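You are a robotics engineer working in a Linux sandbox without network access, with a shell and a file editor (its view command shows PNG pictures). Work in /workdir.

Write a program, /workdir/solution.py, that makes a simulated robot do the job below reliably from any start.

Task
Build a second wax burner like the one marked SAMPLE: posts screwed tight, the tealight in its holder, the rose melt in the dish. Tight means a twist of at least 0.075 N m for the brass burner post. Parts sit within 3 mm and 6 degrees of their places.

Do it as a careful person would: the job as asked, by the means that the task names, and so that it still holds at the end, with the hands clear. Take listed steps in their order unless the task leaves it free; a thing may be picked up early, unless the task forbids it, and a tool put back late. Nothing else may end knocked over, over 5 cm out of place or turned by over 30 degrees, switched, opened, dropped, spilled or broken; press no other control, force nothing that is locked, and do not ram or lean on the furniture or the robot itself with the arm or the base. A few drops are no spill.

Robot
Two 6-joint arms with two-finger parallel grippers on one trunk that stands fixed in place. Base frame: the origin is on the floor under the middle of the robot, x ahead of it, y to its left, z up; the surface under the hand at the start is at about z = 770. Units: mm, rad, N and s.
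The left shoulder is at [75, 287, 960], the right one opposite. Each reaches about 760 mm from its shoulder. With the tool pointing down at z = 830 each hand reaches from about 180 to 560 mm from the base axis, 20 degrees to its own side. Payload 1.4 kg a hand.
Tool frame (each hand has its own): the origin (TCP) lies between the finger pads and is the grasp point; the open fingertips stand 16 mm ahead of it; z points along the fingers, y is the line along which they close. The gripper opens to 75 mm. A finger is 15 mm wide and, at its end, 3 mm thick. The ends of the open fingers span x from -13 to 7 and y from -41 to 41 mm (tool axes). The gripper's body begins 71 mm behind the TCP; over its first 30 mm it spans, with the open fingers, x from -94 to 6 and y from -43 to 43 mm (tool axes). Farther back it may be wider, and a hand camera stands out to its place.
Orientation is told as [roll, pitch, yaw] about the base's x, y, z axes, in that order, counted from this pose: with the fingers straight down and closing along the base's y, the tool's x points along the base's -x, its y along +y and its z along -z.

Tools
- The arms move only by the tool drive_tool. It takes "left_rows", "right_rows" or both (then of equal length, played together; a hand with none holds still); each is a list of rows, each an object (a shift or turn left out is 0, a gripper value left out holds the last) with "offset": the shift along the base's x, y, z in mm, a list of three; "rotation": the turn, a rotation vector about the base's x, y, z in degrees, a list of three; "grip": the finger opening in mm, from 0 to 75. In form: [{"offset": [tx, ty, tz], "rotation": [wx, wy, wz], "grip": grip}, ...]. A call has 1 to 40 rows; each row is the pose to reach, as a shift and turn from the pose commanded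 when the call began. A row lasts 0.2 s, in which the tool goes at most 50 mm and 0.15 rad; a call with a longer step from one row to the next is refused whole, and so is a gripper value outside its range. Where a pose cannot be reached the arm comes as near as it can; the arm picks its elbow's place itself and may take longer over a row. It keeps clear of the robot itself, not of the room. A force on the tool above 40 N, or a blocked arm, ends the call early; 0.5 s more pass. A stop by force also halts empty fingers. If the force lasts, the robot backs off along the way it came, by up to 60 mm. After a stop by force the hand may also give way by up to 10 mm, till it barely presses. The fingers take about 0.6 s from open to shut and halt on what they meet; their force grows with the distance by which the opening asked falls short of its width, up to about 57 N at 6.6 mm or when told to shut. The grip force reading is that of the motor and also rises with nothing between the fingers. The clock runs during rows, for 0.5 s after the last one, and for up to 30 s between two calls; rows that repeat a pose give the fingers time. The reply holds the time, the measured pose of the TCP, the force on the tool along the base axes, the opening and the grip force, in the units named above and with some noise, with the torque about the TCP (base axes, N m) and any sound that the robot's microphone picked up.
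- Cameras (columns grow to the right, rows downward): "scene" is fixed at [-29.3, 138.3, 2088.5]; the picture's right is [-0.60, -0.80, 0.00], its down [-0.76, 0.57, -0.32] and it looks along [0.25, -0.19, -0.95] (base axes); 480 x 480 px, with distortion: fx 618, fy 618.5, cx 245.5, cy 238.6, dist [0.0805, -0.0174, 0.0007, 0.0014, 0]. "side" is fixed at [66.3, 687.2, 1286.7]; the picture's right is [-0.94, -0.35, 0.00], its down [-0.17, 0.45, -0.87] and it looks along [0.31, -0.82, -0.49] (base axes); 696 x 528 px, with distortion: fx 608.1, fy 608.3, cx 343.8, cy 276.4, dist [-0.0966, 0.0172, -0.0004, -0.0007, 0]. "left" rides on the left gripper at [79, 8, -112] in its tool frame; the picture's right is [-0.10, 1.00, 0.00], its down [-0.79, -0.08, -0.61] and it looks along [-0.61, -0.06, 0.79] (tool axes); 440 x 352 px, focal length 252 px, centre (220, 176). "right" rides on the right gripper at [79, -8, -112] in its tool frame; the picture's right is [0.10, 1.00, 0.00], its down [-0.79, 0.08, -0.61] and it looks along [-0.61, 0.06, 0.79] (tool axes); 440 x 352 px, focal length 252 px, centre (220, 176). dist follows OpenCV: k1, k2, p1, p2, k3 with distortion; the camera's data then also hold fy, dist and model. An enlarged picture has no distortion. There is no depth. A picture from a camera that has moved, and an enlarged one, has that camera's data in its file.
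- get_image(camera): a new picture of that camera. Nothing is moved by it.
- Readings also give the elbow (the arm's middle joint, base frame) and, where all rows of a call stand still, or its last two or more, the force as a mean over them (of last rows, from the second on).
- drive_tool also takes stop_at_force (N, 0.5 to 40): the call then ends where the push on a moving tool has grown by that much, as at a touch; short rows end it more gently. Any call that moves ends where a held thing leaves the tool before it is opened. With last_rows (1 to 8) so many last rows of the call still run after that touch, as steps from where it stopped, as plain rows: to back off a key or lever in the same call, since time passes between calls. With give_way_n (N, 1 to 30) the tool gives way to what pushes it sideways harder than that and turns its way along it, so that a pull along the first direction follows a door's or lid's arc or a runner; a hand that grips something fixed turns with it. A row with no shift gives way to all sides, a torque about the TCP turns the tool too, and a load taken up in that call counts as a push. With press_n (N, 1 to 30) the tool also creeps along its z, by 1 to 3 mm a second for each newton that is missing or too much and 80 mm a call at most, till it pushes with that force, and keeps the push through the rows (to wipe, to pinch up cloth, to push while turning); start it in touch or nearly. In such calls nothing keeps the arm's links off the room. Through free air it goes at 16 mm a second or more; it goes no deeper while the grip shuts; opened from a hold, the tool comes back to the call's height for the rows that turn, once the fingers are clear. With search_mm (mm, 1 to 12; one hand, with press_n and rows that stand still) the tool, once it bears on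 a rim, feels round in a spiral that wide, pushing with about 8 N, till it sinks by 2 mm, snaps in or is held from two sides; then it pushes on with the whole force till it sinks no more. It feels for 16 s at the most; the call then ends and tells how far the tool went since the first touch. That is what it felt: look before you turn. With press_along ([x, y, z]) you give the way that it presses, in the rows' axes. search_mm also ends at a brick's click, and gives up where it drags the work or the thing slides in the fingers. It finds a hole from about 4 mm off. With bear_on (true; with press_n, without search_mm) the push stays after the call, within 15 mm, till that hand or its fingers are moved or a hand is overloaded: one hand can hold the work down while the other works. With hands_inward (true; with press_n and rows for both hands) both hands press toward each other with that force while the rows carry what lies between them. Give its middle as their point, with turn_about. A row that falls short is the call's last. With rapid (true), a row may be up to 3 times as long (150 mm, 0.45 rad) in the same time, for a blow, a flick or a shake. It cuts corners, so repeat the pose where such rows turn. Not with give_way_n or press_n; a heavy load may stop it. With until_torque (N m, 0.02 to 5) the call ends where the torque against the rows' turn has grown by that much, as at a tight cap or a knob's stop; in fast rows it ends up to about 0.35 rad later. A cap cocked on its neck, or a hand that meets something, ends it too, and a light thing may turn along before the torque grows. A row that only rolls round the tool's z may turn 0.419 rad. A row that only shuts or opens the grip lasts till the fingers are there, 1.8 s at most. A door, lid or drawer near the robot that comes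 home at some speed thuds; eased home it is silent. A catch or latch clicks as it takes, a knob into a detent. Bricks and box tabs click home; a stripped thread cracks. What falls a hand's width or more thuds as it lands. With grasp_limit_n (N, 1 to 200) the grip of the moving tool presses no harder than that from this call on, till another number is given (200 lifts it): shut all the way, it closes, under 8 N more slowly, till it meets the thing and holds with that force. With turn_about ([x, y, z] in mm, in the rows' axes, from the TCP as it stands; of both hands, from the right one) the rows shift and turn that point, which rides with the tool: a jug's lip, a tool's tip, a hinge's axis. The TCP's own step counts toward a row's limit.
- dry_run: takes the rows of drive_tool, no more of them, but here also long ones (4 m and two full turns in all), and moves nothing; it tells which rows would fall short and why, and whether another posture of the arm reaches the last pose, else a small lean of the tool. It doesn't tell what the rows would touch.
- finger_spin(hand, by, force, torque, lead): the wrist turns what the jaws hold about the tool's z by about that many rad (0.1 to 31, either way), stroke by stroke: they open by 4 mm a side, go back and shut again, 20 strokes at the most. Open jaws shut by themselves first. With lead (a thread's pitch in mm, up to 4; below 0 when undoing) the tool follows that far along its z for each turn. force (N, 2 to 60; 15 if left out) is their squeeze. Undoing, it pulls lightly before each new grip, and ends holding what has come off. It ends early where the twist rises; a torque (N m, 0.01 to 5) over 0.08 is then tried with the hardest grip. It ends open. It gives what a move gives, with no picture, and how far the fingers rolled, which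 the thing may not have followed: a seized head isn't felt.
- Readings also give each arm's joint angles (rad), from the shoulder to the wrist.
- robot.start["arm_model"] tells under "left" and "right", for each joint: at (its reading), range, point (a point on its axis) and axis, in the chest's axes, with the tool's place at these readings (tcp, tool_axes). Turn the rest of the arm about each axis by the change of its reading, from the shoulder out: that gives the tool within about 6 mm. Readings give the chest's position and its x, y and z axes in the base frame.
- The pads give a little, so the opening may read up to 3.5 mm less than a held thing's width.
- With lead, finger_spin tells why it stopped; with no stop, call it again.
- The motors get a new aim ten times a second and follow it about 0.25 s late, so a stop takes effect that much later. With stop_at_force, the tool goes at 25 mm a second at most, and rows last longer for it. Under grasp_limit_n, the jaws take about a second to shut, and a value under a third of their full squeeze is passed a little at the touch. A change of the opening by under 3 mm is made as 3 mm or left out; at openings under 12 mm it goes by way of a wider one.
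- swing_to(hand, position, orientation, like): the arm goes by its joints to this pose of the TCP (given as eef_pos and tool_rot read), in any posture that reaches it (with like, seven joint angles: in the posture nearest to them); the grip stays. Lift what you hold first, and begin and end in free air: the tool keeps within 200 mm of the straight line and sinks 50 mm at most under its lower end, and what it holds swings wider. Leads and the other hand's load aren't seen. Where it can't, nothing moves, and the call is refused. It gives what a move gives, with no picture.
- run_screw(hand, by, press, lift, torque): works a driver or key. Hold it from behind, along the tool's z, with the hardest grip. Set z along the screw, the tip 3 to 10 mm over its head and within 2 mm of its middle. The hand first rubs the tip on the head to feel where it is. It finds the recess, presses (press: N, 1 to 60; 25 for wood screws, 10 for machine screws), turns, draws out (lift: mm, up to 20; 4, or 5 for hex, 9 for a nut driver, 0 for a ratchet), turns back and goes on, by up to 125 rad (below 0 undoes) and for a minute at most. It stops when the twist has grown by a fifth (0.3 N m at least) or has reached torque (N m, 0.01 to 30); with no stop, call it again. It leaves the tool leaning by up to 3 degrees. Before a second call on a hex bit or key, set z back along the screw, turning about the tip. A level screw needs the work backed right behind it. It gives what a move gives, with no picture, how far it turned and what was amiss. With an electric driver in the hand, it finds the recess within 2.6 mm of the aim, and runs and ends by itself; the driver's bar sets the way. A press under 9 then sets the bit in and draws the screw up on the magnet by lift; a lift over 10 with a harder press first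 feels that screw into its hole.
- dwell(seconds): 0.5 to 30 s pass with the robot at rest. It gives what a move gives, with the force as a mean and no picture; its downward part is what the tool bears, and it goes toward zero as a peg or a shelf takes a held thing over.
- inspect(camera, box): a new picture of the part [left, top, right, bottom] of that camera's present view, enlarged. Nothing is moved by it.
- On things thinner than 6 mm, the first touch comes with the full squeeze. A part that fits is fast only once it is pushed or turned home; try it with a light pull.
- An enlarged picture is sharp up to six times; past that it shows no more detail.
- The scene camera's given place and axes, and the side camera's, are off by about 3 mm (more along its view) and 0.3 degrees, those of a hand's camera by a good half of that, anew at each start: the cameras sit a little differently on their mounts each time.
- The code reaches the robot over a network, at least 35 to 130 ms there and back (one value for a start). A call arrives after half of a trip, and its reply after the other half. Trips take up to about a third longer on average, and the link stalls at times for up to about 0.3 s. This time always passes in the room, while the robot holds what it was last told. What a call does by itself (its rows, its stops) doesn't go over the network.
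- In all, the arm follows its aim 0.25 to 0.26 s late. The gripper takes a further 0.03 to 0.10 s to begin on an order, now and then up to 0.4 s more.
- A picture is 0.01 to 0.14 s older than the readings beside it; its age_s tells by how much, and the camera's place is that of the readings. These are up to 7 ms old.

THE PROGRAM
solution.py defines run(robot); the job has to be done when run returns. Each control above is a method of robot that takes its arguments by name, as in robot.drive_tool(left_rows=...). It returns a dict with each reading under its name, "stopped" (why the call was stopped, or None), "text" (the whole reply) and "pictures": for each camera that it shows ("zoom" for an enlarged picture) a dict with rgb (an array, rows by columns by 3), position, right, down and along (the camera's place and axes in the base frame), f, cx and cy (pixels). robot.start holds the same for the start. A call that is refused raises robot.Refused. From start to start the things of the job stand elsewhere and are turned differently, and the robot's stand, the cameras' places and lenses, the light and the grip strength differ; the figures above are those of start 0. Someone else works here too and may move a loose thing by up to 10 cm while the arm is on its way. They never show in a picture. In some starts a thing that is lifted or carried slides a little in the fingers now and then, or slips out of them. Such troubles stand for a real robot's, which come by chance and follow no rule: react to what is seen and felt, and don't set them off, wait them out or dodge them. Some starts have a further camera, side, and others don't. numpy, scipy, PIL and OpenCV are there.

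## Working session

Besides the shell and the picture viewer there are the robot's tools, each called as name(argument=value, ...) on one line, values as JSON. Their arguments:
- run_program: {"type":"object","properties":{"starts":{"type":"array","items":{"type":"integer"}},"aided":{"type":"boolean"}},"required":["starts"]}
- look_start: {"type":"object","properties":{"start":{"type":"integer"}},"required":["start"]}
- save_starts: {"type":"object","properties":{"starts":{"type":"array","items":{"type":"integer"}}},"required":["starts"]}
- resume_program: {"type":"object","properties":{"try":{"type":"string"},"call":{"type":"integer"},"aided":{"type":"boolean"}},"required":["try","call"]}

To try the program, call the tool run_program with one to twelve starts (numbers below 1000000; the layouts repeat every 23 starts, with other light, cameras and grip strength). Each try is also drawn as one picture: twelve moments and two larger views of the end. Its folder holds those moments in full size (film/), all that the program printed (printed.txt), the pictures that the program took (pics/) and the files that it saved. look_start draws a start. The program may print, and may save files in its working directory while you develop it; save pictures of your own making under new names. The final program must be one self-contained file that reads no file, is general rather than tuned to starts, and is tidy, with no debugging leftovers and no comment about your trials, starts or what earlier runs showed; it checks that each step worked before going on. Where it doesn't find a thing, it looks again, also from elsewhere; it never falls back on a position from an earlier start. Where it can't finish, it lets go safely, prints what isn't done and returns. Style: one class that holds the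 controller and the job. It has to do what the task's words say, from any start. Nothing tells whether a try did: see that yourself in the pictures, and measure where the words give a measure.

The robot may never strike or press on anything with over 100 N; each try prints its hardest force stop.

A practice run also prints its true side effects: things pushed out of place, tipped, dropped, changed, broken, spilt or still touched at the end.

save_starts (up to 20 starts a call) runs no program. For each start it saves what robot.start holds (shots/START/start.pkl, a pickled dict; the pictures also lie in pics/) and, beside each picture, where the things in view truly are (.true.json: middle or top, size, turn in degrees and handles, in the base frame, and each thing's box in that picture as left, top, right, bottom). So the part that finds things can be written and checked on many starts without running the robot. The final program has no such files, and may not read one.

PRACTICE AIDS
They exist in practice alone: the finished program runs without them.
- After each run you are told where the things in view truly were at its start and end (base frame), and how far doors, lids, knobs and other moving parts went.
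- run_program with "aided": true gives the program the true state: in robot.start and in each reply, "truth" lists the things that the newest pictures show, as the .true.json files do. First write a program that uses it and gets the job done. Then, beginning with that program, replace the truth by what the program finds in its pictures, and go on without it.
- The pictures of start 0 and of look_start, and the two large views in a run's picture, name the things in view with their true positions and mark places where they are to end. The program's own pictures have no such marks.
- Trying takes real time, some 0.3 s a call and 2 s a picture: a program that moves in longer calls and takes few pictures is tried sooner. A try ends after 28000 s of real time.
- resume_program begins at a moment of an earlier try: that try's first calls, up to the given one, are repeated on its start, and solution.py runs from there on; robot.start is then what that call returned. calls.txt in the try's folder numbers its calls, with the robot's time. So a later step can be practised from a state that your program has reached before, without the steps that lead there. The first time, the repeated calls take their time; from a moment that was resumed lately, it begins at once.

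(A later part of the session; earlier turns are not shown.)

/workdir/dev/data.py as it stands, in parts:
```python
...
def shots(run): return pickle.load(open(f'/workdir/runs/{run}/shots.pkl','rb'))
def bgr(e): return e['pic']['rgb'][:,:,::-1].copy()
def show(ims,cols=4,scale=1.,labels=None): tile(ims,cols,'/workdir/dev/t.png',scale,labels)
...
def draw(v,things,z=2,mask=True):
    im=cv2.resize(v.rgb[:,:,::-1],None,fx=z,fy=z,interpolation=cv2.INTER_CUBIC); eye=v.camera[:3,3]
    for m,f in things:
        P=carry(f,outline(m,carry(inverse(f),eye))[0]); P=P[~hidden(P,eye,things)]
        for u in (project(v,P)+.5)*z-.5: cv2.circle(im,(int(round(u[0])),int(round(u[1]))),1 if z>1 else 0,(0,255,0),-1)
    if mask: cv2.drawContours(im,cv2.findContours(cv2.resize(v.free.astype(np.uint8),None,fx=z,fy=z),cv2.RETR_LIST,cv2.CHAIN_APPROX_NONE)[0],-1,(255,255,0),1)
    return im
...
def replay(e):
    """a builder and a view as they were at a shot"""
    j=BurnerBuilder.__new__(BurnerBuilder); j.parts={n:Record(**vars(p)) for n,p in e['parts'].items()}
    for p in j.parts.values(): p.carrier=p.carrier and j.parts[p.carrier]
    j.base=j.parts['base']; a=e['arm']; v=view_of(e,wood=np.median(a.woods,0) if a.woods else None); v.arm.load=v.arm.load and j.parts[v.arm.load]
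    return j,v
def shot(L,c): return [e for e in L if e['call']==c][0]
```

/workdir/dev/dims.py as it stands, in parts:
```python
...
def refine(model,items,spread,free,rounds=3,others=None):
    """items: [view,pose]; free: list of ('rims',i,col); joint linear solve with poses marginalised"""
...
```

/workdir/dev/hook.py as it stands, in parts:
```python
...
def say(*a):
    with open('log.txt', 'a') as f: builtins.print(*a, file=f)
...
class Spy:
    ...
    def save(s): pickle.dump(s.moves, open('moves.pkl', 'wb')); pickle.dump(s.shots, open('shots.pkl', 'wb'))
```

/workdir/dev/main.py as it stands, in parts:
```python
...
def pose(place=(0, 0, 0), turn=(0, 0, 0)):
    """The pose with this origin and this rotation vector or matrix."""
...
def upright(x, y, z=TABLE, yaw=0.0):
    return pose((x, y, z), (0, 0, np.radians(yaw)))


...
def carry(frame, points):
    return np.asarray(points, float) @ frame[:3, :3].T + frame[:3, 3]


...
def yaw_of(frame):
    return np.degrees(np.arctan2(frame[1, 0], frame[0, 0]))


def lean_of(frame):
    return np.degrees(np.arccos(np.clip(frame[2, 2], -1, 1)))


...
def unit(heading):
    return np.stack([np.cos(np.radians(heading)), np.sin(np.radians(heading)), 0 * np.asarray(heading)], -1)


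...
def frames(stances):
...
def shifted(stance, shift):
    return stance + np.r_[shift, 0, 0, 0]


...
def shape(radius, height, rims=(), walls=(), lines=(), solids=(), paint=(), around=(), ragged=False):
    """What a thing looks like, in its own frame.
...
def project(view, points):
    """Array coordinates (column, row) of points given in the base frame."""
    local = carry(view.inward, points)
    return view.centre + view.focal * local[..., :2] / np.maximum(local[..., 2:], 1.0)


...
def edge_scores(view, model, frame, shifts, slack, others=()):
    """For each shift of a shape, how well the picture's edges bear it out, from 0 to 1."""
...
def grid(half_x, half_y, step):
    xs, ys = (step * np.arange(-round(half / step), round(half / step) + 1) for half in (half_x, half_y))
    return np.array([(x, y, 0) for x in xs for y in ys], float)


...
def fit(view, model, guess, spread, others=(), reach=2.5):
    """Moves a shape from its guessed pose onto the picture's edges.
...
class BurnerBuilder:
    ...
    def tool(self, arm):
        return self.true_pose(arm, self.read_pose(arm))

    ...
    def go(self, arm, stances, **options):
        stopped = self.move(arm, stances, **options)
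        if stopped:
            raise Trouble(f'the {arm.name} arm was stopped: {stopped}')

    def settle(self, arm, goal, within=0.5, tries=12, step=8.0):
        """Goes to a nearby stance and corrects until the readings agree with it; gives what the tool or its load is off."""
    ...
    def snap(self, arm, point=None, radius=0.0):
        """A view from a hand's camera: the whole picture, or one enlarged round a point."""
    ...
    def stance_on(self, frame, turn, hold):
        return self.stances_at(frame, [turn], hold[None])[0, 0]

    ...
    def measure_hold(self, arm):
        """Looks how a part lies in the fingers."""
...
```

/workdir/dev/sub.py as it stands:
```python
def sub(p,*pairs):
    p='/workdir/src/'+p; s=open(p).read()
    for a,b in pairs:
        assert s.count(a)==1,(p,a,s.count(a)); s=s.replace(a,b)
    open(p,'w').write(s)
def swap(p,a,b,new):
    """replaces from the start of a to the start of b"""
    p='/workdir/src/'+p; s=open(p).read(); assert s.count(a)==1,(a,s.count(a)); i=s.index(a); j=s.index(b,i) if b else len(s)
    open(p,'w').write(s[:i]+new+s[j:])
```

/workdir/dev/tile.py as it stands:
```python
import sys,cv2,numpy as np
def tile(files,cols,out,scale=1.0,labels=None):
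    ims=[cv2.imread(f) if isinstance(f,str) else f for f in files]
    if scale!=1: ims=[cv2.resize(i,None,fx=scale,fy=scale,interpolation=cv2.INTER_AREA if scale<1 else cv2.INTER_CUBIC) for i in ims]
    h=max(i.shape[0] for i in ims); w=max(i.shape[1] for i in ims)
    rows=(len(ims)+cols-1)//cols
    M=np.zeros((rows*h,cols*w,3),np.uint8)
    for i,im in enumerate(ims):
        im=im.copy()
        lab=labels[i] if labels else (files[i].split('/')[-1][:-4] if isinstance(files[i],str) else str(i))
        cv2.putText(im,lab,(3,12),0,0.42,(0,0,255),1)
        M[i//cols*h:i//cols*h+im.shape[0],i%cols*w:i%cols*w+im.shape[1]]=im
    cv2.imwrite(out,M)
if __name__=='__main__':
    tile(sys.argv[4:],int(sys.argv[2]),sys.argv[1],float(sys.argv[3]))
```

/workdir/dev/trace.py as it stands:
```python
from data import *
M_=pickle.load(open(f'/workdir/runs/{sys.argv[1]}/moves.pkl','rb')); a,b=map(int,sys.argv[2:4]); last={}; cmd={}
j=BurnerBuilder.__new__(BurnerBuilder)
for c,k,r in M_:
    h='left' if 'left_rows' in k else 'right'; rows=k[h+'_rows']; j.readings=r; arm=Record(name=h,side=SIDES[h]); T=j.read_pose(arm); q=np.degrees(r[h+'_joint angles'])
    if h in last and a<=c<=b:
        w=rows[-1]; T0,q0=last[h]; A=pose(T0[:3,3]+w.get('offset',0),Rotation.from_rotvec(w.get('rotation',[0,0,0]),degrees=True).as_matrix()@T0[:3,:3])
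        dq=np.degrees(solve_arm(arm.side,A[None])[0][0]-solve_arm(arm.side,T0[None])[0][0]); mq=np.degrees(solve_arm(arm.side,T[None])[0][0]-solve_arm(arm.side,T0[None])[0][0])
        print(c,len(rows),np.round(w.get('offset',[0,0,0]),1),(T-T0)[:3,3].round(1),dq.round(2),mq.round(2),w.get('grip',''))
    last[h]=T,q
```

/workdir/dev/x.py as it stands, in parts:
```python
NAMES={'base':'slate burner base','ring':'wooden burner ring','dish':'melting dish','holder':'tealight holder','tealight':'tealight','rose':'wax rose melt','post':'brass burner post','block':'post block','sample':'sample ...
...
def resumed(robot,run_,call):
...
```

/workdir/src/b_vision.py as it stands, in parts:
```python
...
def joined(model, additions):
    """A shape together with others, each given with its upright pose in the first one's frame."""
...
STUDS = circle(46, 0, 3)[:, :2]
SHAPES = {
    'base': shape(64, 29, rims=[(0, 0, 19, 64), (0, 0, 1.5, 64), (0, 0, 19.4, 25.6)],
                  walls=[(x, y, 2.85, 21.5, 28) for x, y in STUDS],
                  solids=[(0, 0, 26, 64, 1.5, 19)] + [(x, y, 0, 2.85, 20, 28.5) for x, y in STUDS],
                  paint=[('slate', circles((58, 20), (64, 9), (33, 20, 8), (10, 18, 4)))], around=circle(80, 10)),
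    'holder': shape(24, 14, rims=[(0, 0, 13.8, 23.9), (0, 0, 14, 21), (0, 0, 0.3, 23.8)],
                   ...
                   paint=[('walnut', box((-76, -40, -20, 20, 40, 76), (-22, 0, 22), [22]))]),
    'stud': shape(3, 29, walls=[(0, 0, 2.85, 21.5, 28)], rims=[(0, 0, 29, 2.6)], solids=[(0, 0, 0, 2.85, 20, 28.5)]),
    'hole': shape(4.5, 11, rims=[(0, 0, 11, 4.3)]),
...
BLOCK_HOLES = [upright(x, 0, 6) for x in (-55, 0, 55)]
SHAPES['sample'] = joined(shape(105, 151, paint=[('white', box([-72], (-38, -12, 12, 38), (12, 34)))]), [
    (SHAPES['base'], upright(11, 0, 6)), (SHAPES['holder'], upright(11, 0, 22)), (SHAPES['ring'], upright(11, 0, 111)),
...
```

```bash
cd /workdir && dev/lg runs/025_start3 | grep -v '^ ~' | cut -c1-320; cd dev; python3 - <<'EOF'
from data import *
L=[e for e in shots('025_start3')]; show([bgr(e) for e in L[-19:][:8]],4,.75)
EOF
```

```text
[399.31 52.25 856.88 -31.38 29.39 0.12]
X 4 [ 0. 1.4 -1.1] ([398, 53, 842], [361, 25, 784], -173.0) [[-1.5, -1, 5.5], [0.2, 0.1, 4.4], [0.3, -0.3, 2.2], [0.1, 0.2, 0.7]]
X 6 [ 1.3 -0.6 -0.2] ([395, 43, 865], [367, 25, 784], -171.0) [[-2.3, -0.2, 4.9], [21.1, -7.6, 23.9], [1.2, -9.6, 22.1], [0.3, -9, 21.6], [1.1, -8.5, 21.5], [1.3, -9.2, 21.8], [1.7, -9.1, 22.3], [4.1, -8.8, 23.1]]
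X 4 [ 1. -0.3 0.1] ([400, 48, 847], [367, 25, 784], -171.0) [[-1.3, -2.3, 5.2], [-1.5, -1.5, 4.2], [-1.1, -0.9, 4.3], [2, -1.4, 4.5], [2.1, -1.3, 4.8], [2.3, -1.3, 4.5], [2.3, -1.5, 4.5], [2.1, -2, 4.6]]
X 6 [-1.4 0.8 0.1] ([398, 50, 847], [367, 25, 784], -171.0) [[-0.9, -0.2, 4.5], [-0.7, -0.7, 4.2], [-0.4, -1, 4.3], [-0.2, -0.7, 4.3], [0.1, -1.3, 4.2], [1.8, 0.7, 4.1], [2.1, 0.7, 4], [2.4, 0.5, 4]]
X 4 [-0.5 0.9 -0.6] ([401, 49, 847], [367, 25, 784], -171.0) [[-1, 0.1, 5], [-0.8, -0.1, 4.9], [-0.6, 0.2, 4.8], [-0.5, -0.3, 4.9], [-0.3, -0.1, 4.9], [0.4, 0.2, 4.8], [0.6, 0.3, 4.8], [4.2, -0.1, 4.9]]
X 6 [-0.1 -1.1 -0.3] ([398, 47, 847], [367, 25, 784], -171.0) [[-0.4, -0.7, 4.5], [0.7, -1, 4.8], [0.9, -1.2, 4.6], [0.9, -1.1, 4.6], [1, -1.1, 4.7], [1.4, -1.2, 4.8], [1.3, -1.2, 4.5], [1.7, -1, 4.7]]
X 4 [-0.9 -0.7 0.8] ([399, 49, 847], [367, 25, 784], -171.0) [[-2.4, -0.3, 3.7], [-1.7, -0.4, 3.9], [-1.4, -0.4, 3.7], [2.9, 0.1, 3.5], [3, -0.5, 3.6], [3, -0.2, 3.7], [2.7, 0, 3.7], [2.8, 0.1, 3.8]]
X 6 [-0.7 -0. 1.4] ([393, 48, 844], [367, 25, 784], -171.0) [[-2, -2.6, 2.9], [-2.1, -3.2, 0.5]]
X 4 [1.4 0.7 0.1] ([400, 48, 847], [367, 25, 784], -171.0) [[-0.6, -1.5, 4.5], [-0.5, -1, 4.7], [-0.3, -1.5, 4.3], [-0.2, -1.8, 4.3], [-0, -1.7, 4.5], [1.7, -2.1, 4.3], [2, -1.6, 4.4], [2.2, -1.7, 4.1]]
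X 6 [-0.7 -1. 1.4] ([395, 47, 844], [367, 25, 784], -171.0) [[-1.6, -0.4, 3.6], [-1.5, -2.4, 1.8], [-0.6, -2.8, -0.2]]
X 4 [ 0. -1.2 0.4] ([399, 47, 847], [367, 25, 784], -171.0) [[-0.1, -0.5, 6.8], [-1.3, -0.3, 4.8], [-0.6, -0.8, 4.1], [0.6, -1, 4.3], [0.6, -0.7, 4.2], [1.5, -1.3, 4.3], [3.1, -0.3, 4.3], [3.2, -1.2, 4.2]]
X 6 [0.8 0.3 1.3] ([400, 49, 847], [367, 25, 784], -171.0) [[-0.5, -0.2, 5.2], [-1.7, -1.1, 3.8], [0, -0.9, 3.5], [0.3, -0.9, 3.2], [0.8, -1.8, 3.3], [1.8, -0.4, 3.2], [2.2, -0.6, 3.3], [2.3, -0.6, 3]]
X 4 [-1.4 0.1 -0.1] ([397, 48, 847], [367, 25, 784], -172.0) [[-1.5, -0.7, 4.6], [-1.4, -0.9, 4.4], [-0, -1.2, 4.6], [0.2, -1.1, 4.3], [0.3, -1.5, 4.4], [1.9, -0.4, 4.6], [2, -0.7, 4.6], [2.3, -1, 4.4]]
X 6 [-1.3 0.4 1.1] ([397, 48, 847], [367, 25, 784], -172.0) [[-1.6, -1.7, 6.1], [-1.9, -0.6, 4.9], [0.8, -1.8, 4.5], [1, -1.7, 4.3], [1.1, -2, 4.3], [1.2, -2, 4.3], [2.3, 0.4, 4.2], [3.1, -1.2, 4.3]]
 h 226 post 3 [30.7 -0.2 55.4] ax [-0.51 0.01 -0.86] m0.78 lean 0.7 [3.9 0.7 0.3] open 14.0
```

View /workdir/dev/t.png

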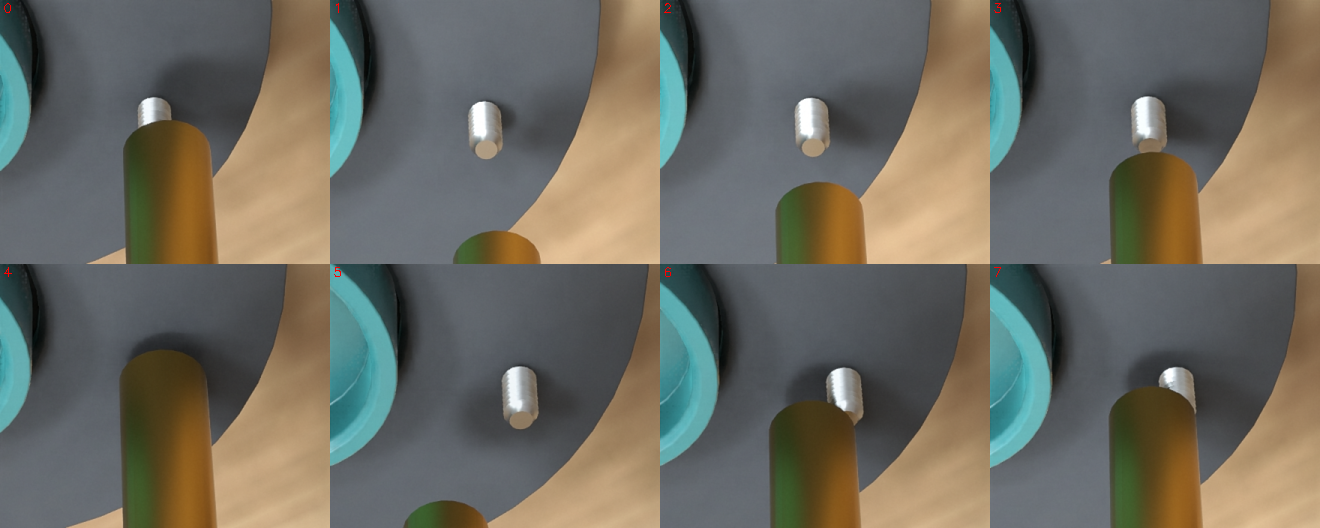

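```bash
cd /workdir/dev && cat > t.py <<'EOF'
from dims import *
L=shots('025_start3')[-19:]; items=[]; ims=[]
m=shape(3,29,walls=[(0,0,2.85,21,27.5)],rims=[(0,0,20,2.85),(0,0,29,2.0)],solids=[(0,0,0,2.85,20,28),(0,0,0,2,28,29)])
for i in (1,2,3,5):
    j,v=replay(L[i]); g=upright(399.5+(5 if i==5 else 0),52.5+(2 if i==5 else 0),770)
    G=grid(6,6,.4); s=edge_scores(v,m,g,G,.25); g=pose(G[np.argmax(s)])@g; items.append([v,g]); print(g[:3,3],np.sort(s)[-1],np.median(s))
refine(m,items,(1,1,.01,.01,.01,.01),[('rims',0,3),('rims',1,2),('rims',1,3),('walls',0,2)],4)
for v,g in items:
    f=fit(v,m,g,(1,1,.01,.01,.01,.01),[],1); print(f.pose[:3,3],f.match); u=project(v,carry(f.pose,(0,0,24)))*3; ims.append(cv2.getRectSubPix(draw(v,[(m,f.pose)],3,False),(250,330),tuple(map(float,u))))
show(ims,4)
EOF
python3 t.py
```

```text
[398.7  52.9 770. ] 0.634369 0.16850637
[398.3  52.5 770. ] 0.6579397 0.1832777
[399.1  53.3 770. ] 0.57943594 0.21010315
[403.7  56.5 770. ] 0.6296527 0.1819437
match 0.954 [ 2.98 28.66  2.01  3.08]
match 0.954 [ 3.08 28.56  2.01  3.02]
match 0.977 [ 3.09 28.55  2.02  3.04]
match 0.976 [ 3.1  28.54  2.02  3.03]
[398.86  52.56 770.  ] 0.9655172
[398.48  52.39 770.  ] 1.0
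[399.31  53.08 770.  ] 0.9614688
[404.13  56.42 770.  ] 0.9785947
```

View /workdir/dev/t.png

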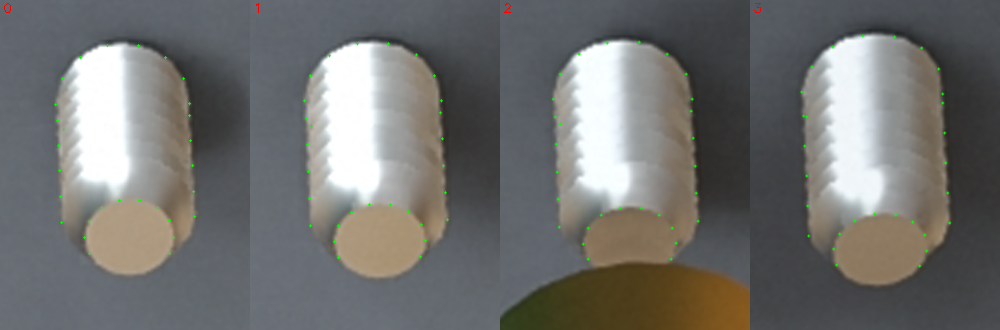

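```bash
cd /workdir/dev && python3 - <<'EOF'
from sub import *
sub('b_vision.py',('''                  walls=[(x, y, 2.85, 21.5, 28) for x, y in STUDS],
                  solids=[(0, 0, 26, 64, 1.5, 19)] + [(x, y, 0, 2.85, 20, 28.5) for x, y in STUDS],
''','''                  solids=[(0, 0, 26, 64, 1.5, 19)],
'''),
("shape(3, 29, walls=[(0, 0, 2.85, 21.5, 28)], rims=[(0, 0, 29, 2.6)], solids=[(0, 0, 0, 2.85, 20, 28.5)]),",
 "shape(3, 29, rims=[(0, 0, 20, 3.05), (0, 0, 28.6, 2)], walls=[(0, 0, 3, 21, 27.5)], solids=[(0, 0, 0, 3, 20, 27.6)]),"),
("SHAPES['sample'] = joined(","SHAPES['base'] = joined(SHAPES['base'], [(SHAPES['stud'], upright(x, y, 0)) for x, y in STUDS])\nSHAPES['sample'] = joined("))
EOF
cat > ins_body.py <<'EOF'
def scrub(self, arm, goal, R, press):
    foot = arm.hold[:3, 3]; out=[]; ahead, across = unit(goal[3]), unit(goal[3] + 90)
    self.settle(arm, shifted(goal, [0, 0, 8]), 0.9)
    aim = shifted(goal, [0, 0, 5-press])
    for n in range(8):
        radii = R*np.sin(np.linspace(0, np.pi, 26)[1:]) 
        self.go(arm, [aim,aim]+[shifted(aim, r * unit(60 * i)) for i, r in enumerate(radii)], step=20, in_touch=True)
        off = carry(self.tool(arm), foot) - carry(frames(goal), foot); out.append(np.round([off@ahead,off@across,off[2]],1).tolist())
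        if off[2] < 1.2: break
        aim = shifted(aim, -off*[1,1,0]); aim[2]=goal[2]+off[2]-press
    return out
def run(robot):
    j,spy=resumed(robot,'022_start3',235); arm=j.arms[0]; stud=upright(398.7,52.6,770)
    def look():
        v=j.snap(arm,stud[:3,3]+[0,0,26],14); T=spy.truth; b=[t for t in T if t['name']==NAMES['base']][0]; p=min([t for t in T if t['name']==NAMES['post']],key=lambda t:t['centre'][1])
        return v,(p['centre'],b['centre'],b['yaw'])
    try:
        rng=np.random.default_rng(1); H=j.tool(arm)@arm.hold; yaw=yaw_of(H)
        G=lambda: j.stance_on(upright(*stud[:2,3],794),yaw,arm.hold)
        for n in range(16):
            j.settle(arm,shifted(G(),(0,0,19)),1.5); j.measure_hold(arm); v,t=look(); m=SHAPES['stud']; S=grid(6,6,.4)
            stud=pose(S[np.argmax(edge_scores(v,m,stud,S,.25))])@stud; f=fit(v,m,stud,(1,1,.01,.01,.01,.01),[],1); stud=f.pose
            off=rng.uniform(-1.2,1.2,3); R,press=((5,2.5),(8,2.5),(5,4),(8,4))[n%4]; g=shifted(G(),off)
            out=scrub(j,arm,g,R,press)
            say('X',R,press,'%.2f'%f.match,np.round([off@unit(g[3]),off@unit(g[3]+90),off[2]],1),look()[1],out)
            j.go(arm,[shifted(g,3*unit(60*i)+[0,0,i*.6-2]) for i in range(30)],step=20,in_touch=True)
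    except Exception: say(traceback.format_exc())
    spy.save()
EOF
./mkx ins
```

```text
1616 solution.py
```

resume_program(try="022_start3", call=235, aided=true)

```text
start 3: the program ran to its end; ended at 1099 s after 265 calls; force stops 0; side effects: burner post0 is still touched; picture: runs/026_start3/film.png
truly, at the start (base frame, mm): slate burner base middle [405.0, 9.0, 784.0], turned 179.0 degrees; tealight holder middle [547.0, 82.0, 777.0], turned 133.0 degrees; tealight middle [339.0, -244.0, 778.0], turned 130.0 degrees; wooden burner ring middle [462.0, -147.0, 776.0], turned -90.0 degrees; melting dish middle [336.0, 205.0, 782.0], turned 60.0 degrees; wax rose melt middle [472.0, 370.0, 787.0], turned -90.0 degrees; brass burner post middle [446.0, 248.0, 824.0], turned -88.0 degrees; brass burner post middle [449.0, 193.0, 824.0], turned -88.0 degrees; brass burner post middle [451.0, 138.0, 824.0], turned -88.0 degrees; post block middle [449.0, 193.0, 781.0], turned -88.0 degrees; small candle box middle [618.0, 280.0, 1147.0], turned -85.0 degrees; small candle box middle [628.0, 190.0, 1147.0], turned -95.0 degrees; small candle box middle [618.0, 90.0, 1147.0], turned -92.0 degrees; small candle box middle [628.0, 370.0, 1147.0], turned -90.0 degrees; sample wax burner middle [632.0, -180.0, 846.0], turned -90.0 degrees; top hutch drawer middle [427.0, -250.0, 604.0], slid to 0.0 (shut 0.0, open 368.0)
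truly, at the end (base frame, mm): slate burner base middle [394.0, 9.0, 784.0], turned -179.0 degrees; tealight holder middle [394.0, 9.0, 793.0], turned 80.0 degrees; tealight middle [339.0, -244.0, 778.0], turned 130.0 degrees; wooden burner ring middle [462.0, -147.0, 776.0], turned -90.0 degrees; melting dish middle [336.0, 205.0, 782.0], turned 60.0 degrees; wax rose melt middle [472.0, 370.0, 787.0], turned -90.0 degrees; brass burner post middle [450.0, 19.0, 887.0], turned -106.0 degrees; brass burner post middle [447.0, 193.0, 824.0], turned -87.0 degrees; brass burner post middle [451.0, 138.0, 824.0], turned -87.0 degrees; post block middle [447.0, 193.0, 781.0], turned -87.0 degrees; measuring jug middle [414.0, -533.0, 830.0], turned 70.0 degrees; sample wax burner middle [632.0, -180.0, 846.0], turned -90.0 degrees; small candle box middle [618.0, 90.0, 1147.0], turned -92.0 degrees; small candle box middle [628.0, 190.0, 1147.0], turned -95.0 degrees; small candle box middle [618.0, 280.0, 1147.0], turned -85.0 degrees; top hutch drawer middle [427.0, -250.0, 604.0], slid to 0.0 (shut 0.0, open 368.0)
truly, parts that move: top hutch drawer slides from 0 (shut) to 368 (open) mm: 0 at the start, 0 to 0 on the way, 0 at the end
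```

```bash
cd /workdir && dev/lg runs/026_start3 | grep -v '^ [~h]' | cut -c1-260
```

```text
X 5 2.5 1.00 [-0.5 0.9 -0.9] ([395, 53, 847], [360, 24, 784], -175.0) [[1.2, 0.3, 5.2], [1.9, -0.1, 5.7], [1.2, 0.8, 6.4], [-0.7, -1.6, 6.8], [-0.6, 1.1, 7.3], [1.3, 0, 6.6], [-1.3, 0.5, 7.2], [0.3, 0.6, 7.2]]
X 8 2.5 0.12 [ 1.2 0.2 -0.2] ([396, 54, 1022], [369, 17, 784], -173.0) [[26.1, -7.7, 28.4], [-0.9, 1.2, 50.6], [-0.4, -0.6, 73.1], [1.1, 0.1, 94.5], [-1.7, -0.8, 115.6], [2.1, 0.8, 137.2], [0.3, -0.7, 159.5], [1.6, 1.7, 183.2]]
X 5 4 0.46 [0.8 0.2 0.1] ([406, 47, 842], [370, 18, 784], -172.0) [[1.4, -0.4, 0.2]]
X 8 4 0.11 [-1.3 -0.1 0.1] ([404, 47, 852], [371, 19, 784], -177.0) [[0.7, -0.5, 6.4], [0.8, -0.8, 7.2], [-0.7, -0.5, 9.3], [-1.6, 0.3, 8.6], [2, 1.8, 8.9], [1.1, -2.6, 9.7], [-1.4, 1.7, 9.7], [1.1, -0.1, 9.9]]
X 5 2.5 0.97 [-0.7 0.4 -0.5] ([409, 47, 842], [371, 21, 784], -175.0) [[3.5, 0.7, 0.9]]
X 8 2.5 1.00 [ 0.4 -0.8 -0.2] ([405, 50, 851], [372, 22, 784], -173.0) [[1.5, 0.5, 5.4], [-0.7, 0.2, 5], [1.8, 0.2, 6.6], [-0.8, 0.1, 8], [-0.1, -0.1, 8.7], [0.4, 0.4, 9.4], [-0.7, -0.4, 10.3], [1.3, 0.4, 11.4]]
X 5 4 0.96 [-0.3 -0.9 0.6] ([407, 55, 842], [372, 25, 784], -170.0) [[1.6, 3, 0.6]]
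X 8 4 0.14 [-0.4 -0.3 1.2] ([414, 57, 842], [379, 27, 785], -169.0) [[3.3, 6.5, -0.3]]
X 5 2.5 0.12 [0.7 1. 0.1] ([419, 54, 842], [382, 26, 784], -172.0) [[2.1, 4.3, 0.7]]
X 8 2.5 0.12 [-0.1 -1. 1.1] ([424, 53, 843], [388, 24, 785], -172.0) [[2.1, 1.1, 3.1], [4, 10.5, -0.2]]
X 5 4 0.14 [ 0.5 -0.8 0.3] ([416, 42, 847], [385, 16, 784], -180.0) [[4.7, -1, 5.7], [-1.6, 1.1, 5], [0.9, -0.3, 5.1], [-2.3, -0.9, 4.9], [2.6, 0.1, 5.2], [-0.2, 0.5, 5.2], [-0.5, 0.9, 5.2], [-2, -0.9, 4.9]]
X 8 4 0.94 [0.4 0.6 1. ] ([429, 45, 842], [390, 20, 785], -178.0) [[4.3, 4.3, -1]]
X 5 2.5 0.13 [-1. -0.5 -0.1] ([420, 46, 1030], [392, 13, 784], -177.0) [[0.5, -1.2, 5.2], [24.7, -6.3, 32.4], [0.4, -1.7, 59.1], [-1.3, 0.3, 83.3], [1.4, 0, 108.2], [0.6, 0.1, 134.6], [1.5, -1, 161.2], [-1, 1, 189]]
X 8 2.5 0.97 [-1.1 -0.2 0.8] ([431, 45, 842], [394, 17, 785], -172.0) [[0.9, -1.3, 3.6], [0.3, -0.6, 3.2], [1.5, 4, -0.8]]
X 5 4 0.12 [ 0.5 -0.4 0.8] ([433, 36, 843], [400, 5, 785], -167.0) [[1.2, 0.2, 4.2], [-0.4, -0.5, 2.8], [1.8, -0.2, 2.7], [-1.1, -0.9, 2.5], [-0.6, 0.5, 2.7], [1.4, -0.2, 2.3], [-0.9, 1.4, 2.3], [0, 0.2, 2.1]]
X 8 4 0.08 [0. 0. 0.6] ([429, 41, 998], [394, 9, 784], -179.0) [[-0, -0.5, 4], [1.6, -0.4, 3.4], [24.7, -7.6, 27.5], [0.4, 0, 52.9], [0.1, 0.1, 78.6], [1.3, 1, 106], [-0.4, 0.5, 132.2], [0.1, 0.8, 158.8]]
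```

```bash
cd /workdir && dev/lg runs/026_start3 | cut -c1-150 | head -24; cd dev; python3 - <<'EOF'
from data import *
L=[e for e in shots('026_start3')]; show([bgr(e) for e in L[:8]],4,.7,[str(e['call']) for e in L[:8]])
EOF
```

```text
 ~ 1 z877 [ 1.2 0.7 -0. ] [-0.6, 1.3, -2.1]
 h 2 post 3 [30.3 -0.3 55.8] ax [-0.49 0.01 -0.87] m0.82 lean 0.1 [ 2. 0.3 -1. ] open 14.0
 ~ 10 z865 [ 0. 0.1 -0.8] [0, 0, -1.8]
X 5 2.5 1.00 [-0.5 0.9 -0.9] ([395, 53, 847], [360, 24, 784], -175.0) [[1.2, 0.3, 5.2], [1.9, -0.1, 5.7], [1.2, 0.8, 6.4], [-0.7, -1.6, 6.8], [-0.6, 1
 ~ 23 z876 [-0.9 0.7 -0.1] [-0.3, -0.4, -8.1]
 h 24 post 3 [29.3 0.5 57.6] ax [-0.48 0. -0.88] m0.51 lean 0.8 [ 4. -0.2 0.8] open 14.0
 ~ 30 z866 [ 0.5 -0.1 -1. ] [0, -0.3, -6.9]
X 8 2.5 0.12 [ 1.2 0.2 -0.2] ([396, 54, 1022], [369, 17, 784], -173.0) [[26.1, -7.7, 28.4], [-0.9, 1.2, 50.6], [-0.4, -0.6, 73.1], [1.1, 0.1, 94.5], [
 ~ 42 z878 [0.3 0.1 0.8] [-0.7, 0.4, -0.7]
 h 43 post 3 [31.1 0. 58.1] ax [-0.5 0. -0.87] m0.80 lean 1.2 [3.4 1.4 0.4] open 14.0
 ~ 46 z868 [ 0.2 -0.1 0.6] [0.6, -0.9, -0.5]
X 5 4 0.46 [0.8 0.2 0.1] ([406, 47, 842], [370, 18, 784], -172.0) [[1.4, -0.4, 0.2]]
 ~ 53 z879 [-0.7 0.7 -1.7] [2.2, -1.8, -7.6]
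 h 54 post 3 [30.6 0.8 59. ] ax [-0.5 -0.01 -0.86] m0.90 lean 0.8 [ 4.2 -0.9 0.7] open 14.0
 ~ 64 z868 [-0.5 0.4 -0.1] [-0.6, 0.7, -2.8]
X 8 4 0.11 [-1.3 -0.1 0.1] ([404, 47, 852], [371, 19, 784], -177.0) [[0.7, -0.5, 6.4], [0.8, -0.8, 7.2], [-0.7, -0.5, 9.3], [-1.6, 0.3, 8.6], [2, 1.8,
 ~ 75 z879 [-0.2 -0.7 0.4] [-0.1, -0.3, -1.7]
 h 76 post 3 [30.2 0.3 59.1] ax [-0.5 -0.01 -0.87] m0.88 lean 0.3 [4.4 0.6 0.6] open 14.0
 ~ 79 z868 [ 0.3 0.3 -1.5] [2.8, -1.5, -1.5]
X 5 2.5 0.97 [-0.7 0.4 -0.5] ([409, 47, 842], [371, 21, 784], -175.0) [[3.5, 0.7, 0.9]]
 ~ 85 z879 [ 0.8 -0.8 1.5] [0.7, -0.4, -0.7]
 h 86 post 3 [33.1 0.2 58.1] ax [-0.53 -0.01 -0.84] m0.89 lean 2.1 [ 2.7 -0.9 -0.2] open 14.0
 ~ 90 z869 [-0. -0. 1.1] [-1, 1.1, -0.8]
X 8 2.5 1.00 [ 0.4 -0.8 -0.2] ([405, 50, 851], [372, 22, 784], -173.0) [[1.5, 0.5, 5.4], [-0.7, 0.2, 5], [1.8, 0.2, 6.6], [-0.8, 0.1, 8], [-0.1, -0.1,
```

View /workdir/dev/t.png

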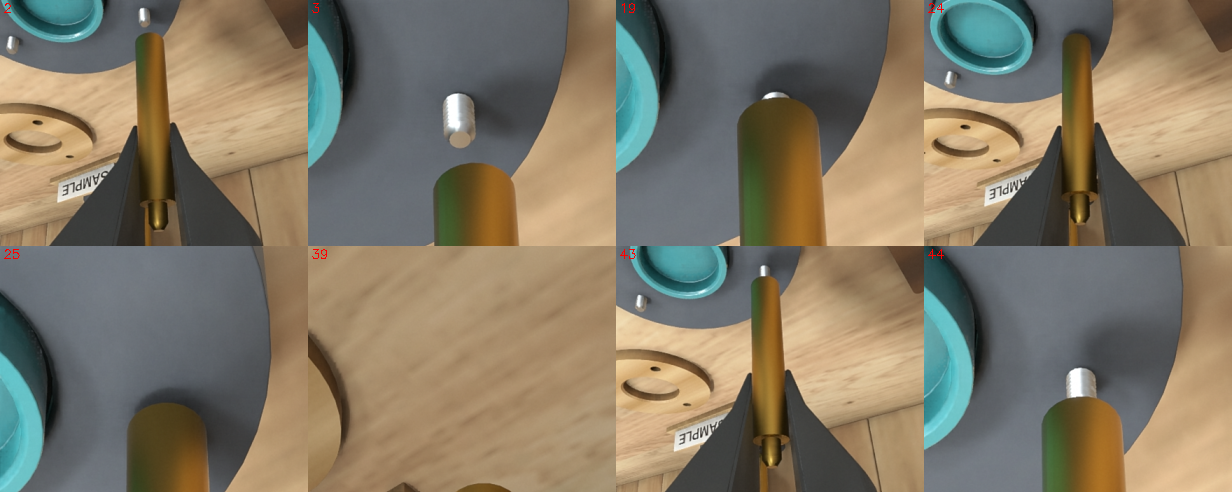

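```bash
cd /workdir/dev && cat > t.py <<'EOF'
from dims import *
L=shots('026_start3'); ims=[]; m=SHAPES['stud']; stud=upright(398.7,52.6,770)
for c in (3,19):
    j,v=replay(shot(L,c))
    if c==3: stud=fit(v,m,stud,(1,1,.01,.01,.01,.01),[],1).pose; print(stud[:3,3])
    P=v.tool@v.arm.hold; print(P[:3,3],lean_of(P)); b=fit(v,SHAPES['base'],j.base.pose,(3,3,.1,.1,.1,.01),[(SHAPES['post'],P)],4); print(b.pose[:3,3],b.match)
    ims.append(draw(v,[(m,stud),(SHAPES['post'],P),(shape(0,0,rims=[(0,0,19,64)]),j.base.pose)],2,False))
show(ims,2,.75)
EOF
python3 t.py; python3 trace.py 026_start3 10 19 | cut -c1-40
```

```text
[398.62  52.28 770.  ]
[399.57  54.13 812.39] 0.08017839765572822
[362.09  23.97 770.79] 0.7425686
[398.67  54.12 799.59] 0.4711164177613959
[361.66  26.96 770.78] 0.5428502
10 4 [ 0.6 -0.5  1.7] [ 0.7 -0.4  0.9] [
11 27 [ 0.  -0.1 -5.5] [ 0.7 -0.4 -2.1] 
12 27 [-1.2  0.4  0.2] [ 0.3 -0.5  0.5] 
13 27 [-1.5  1.1  0.5] [-0.4  1.2  0.6] 
14 27 [-1.4 -0.   0.7] [-2.7 -1.   0.5] 
15 27 [1.5 1.  0.4] [1.6 1.9 0.5] [ 0.26
16 27 [-0.  -1.3  0.5] [ 0.9 -1.7 -0.7] 
17 27 [-1.1  0.6 -0.7] [-1.8  1.6  0.6] 
18 27 [ 0.8 -1.1  0.6] [ 1.3 -0.7  0. ] 
```

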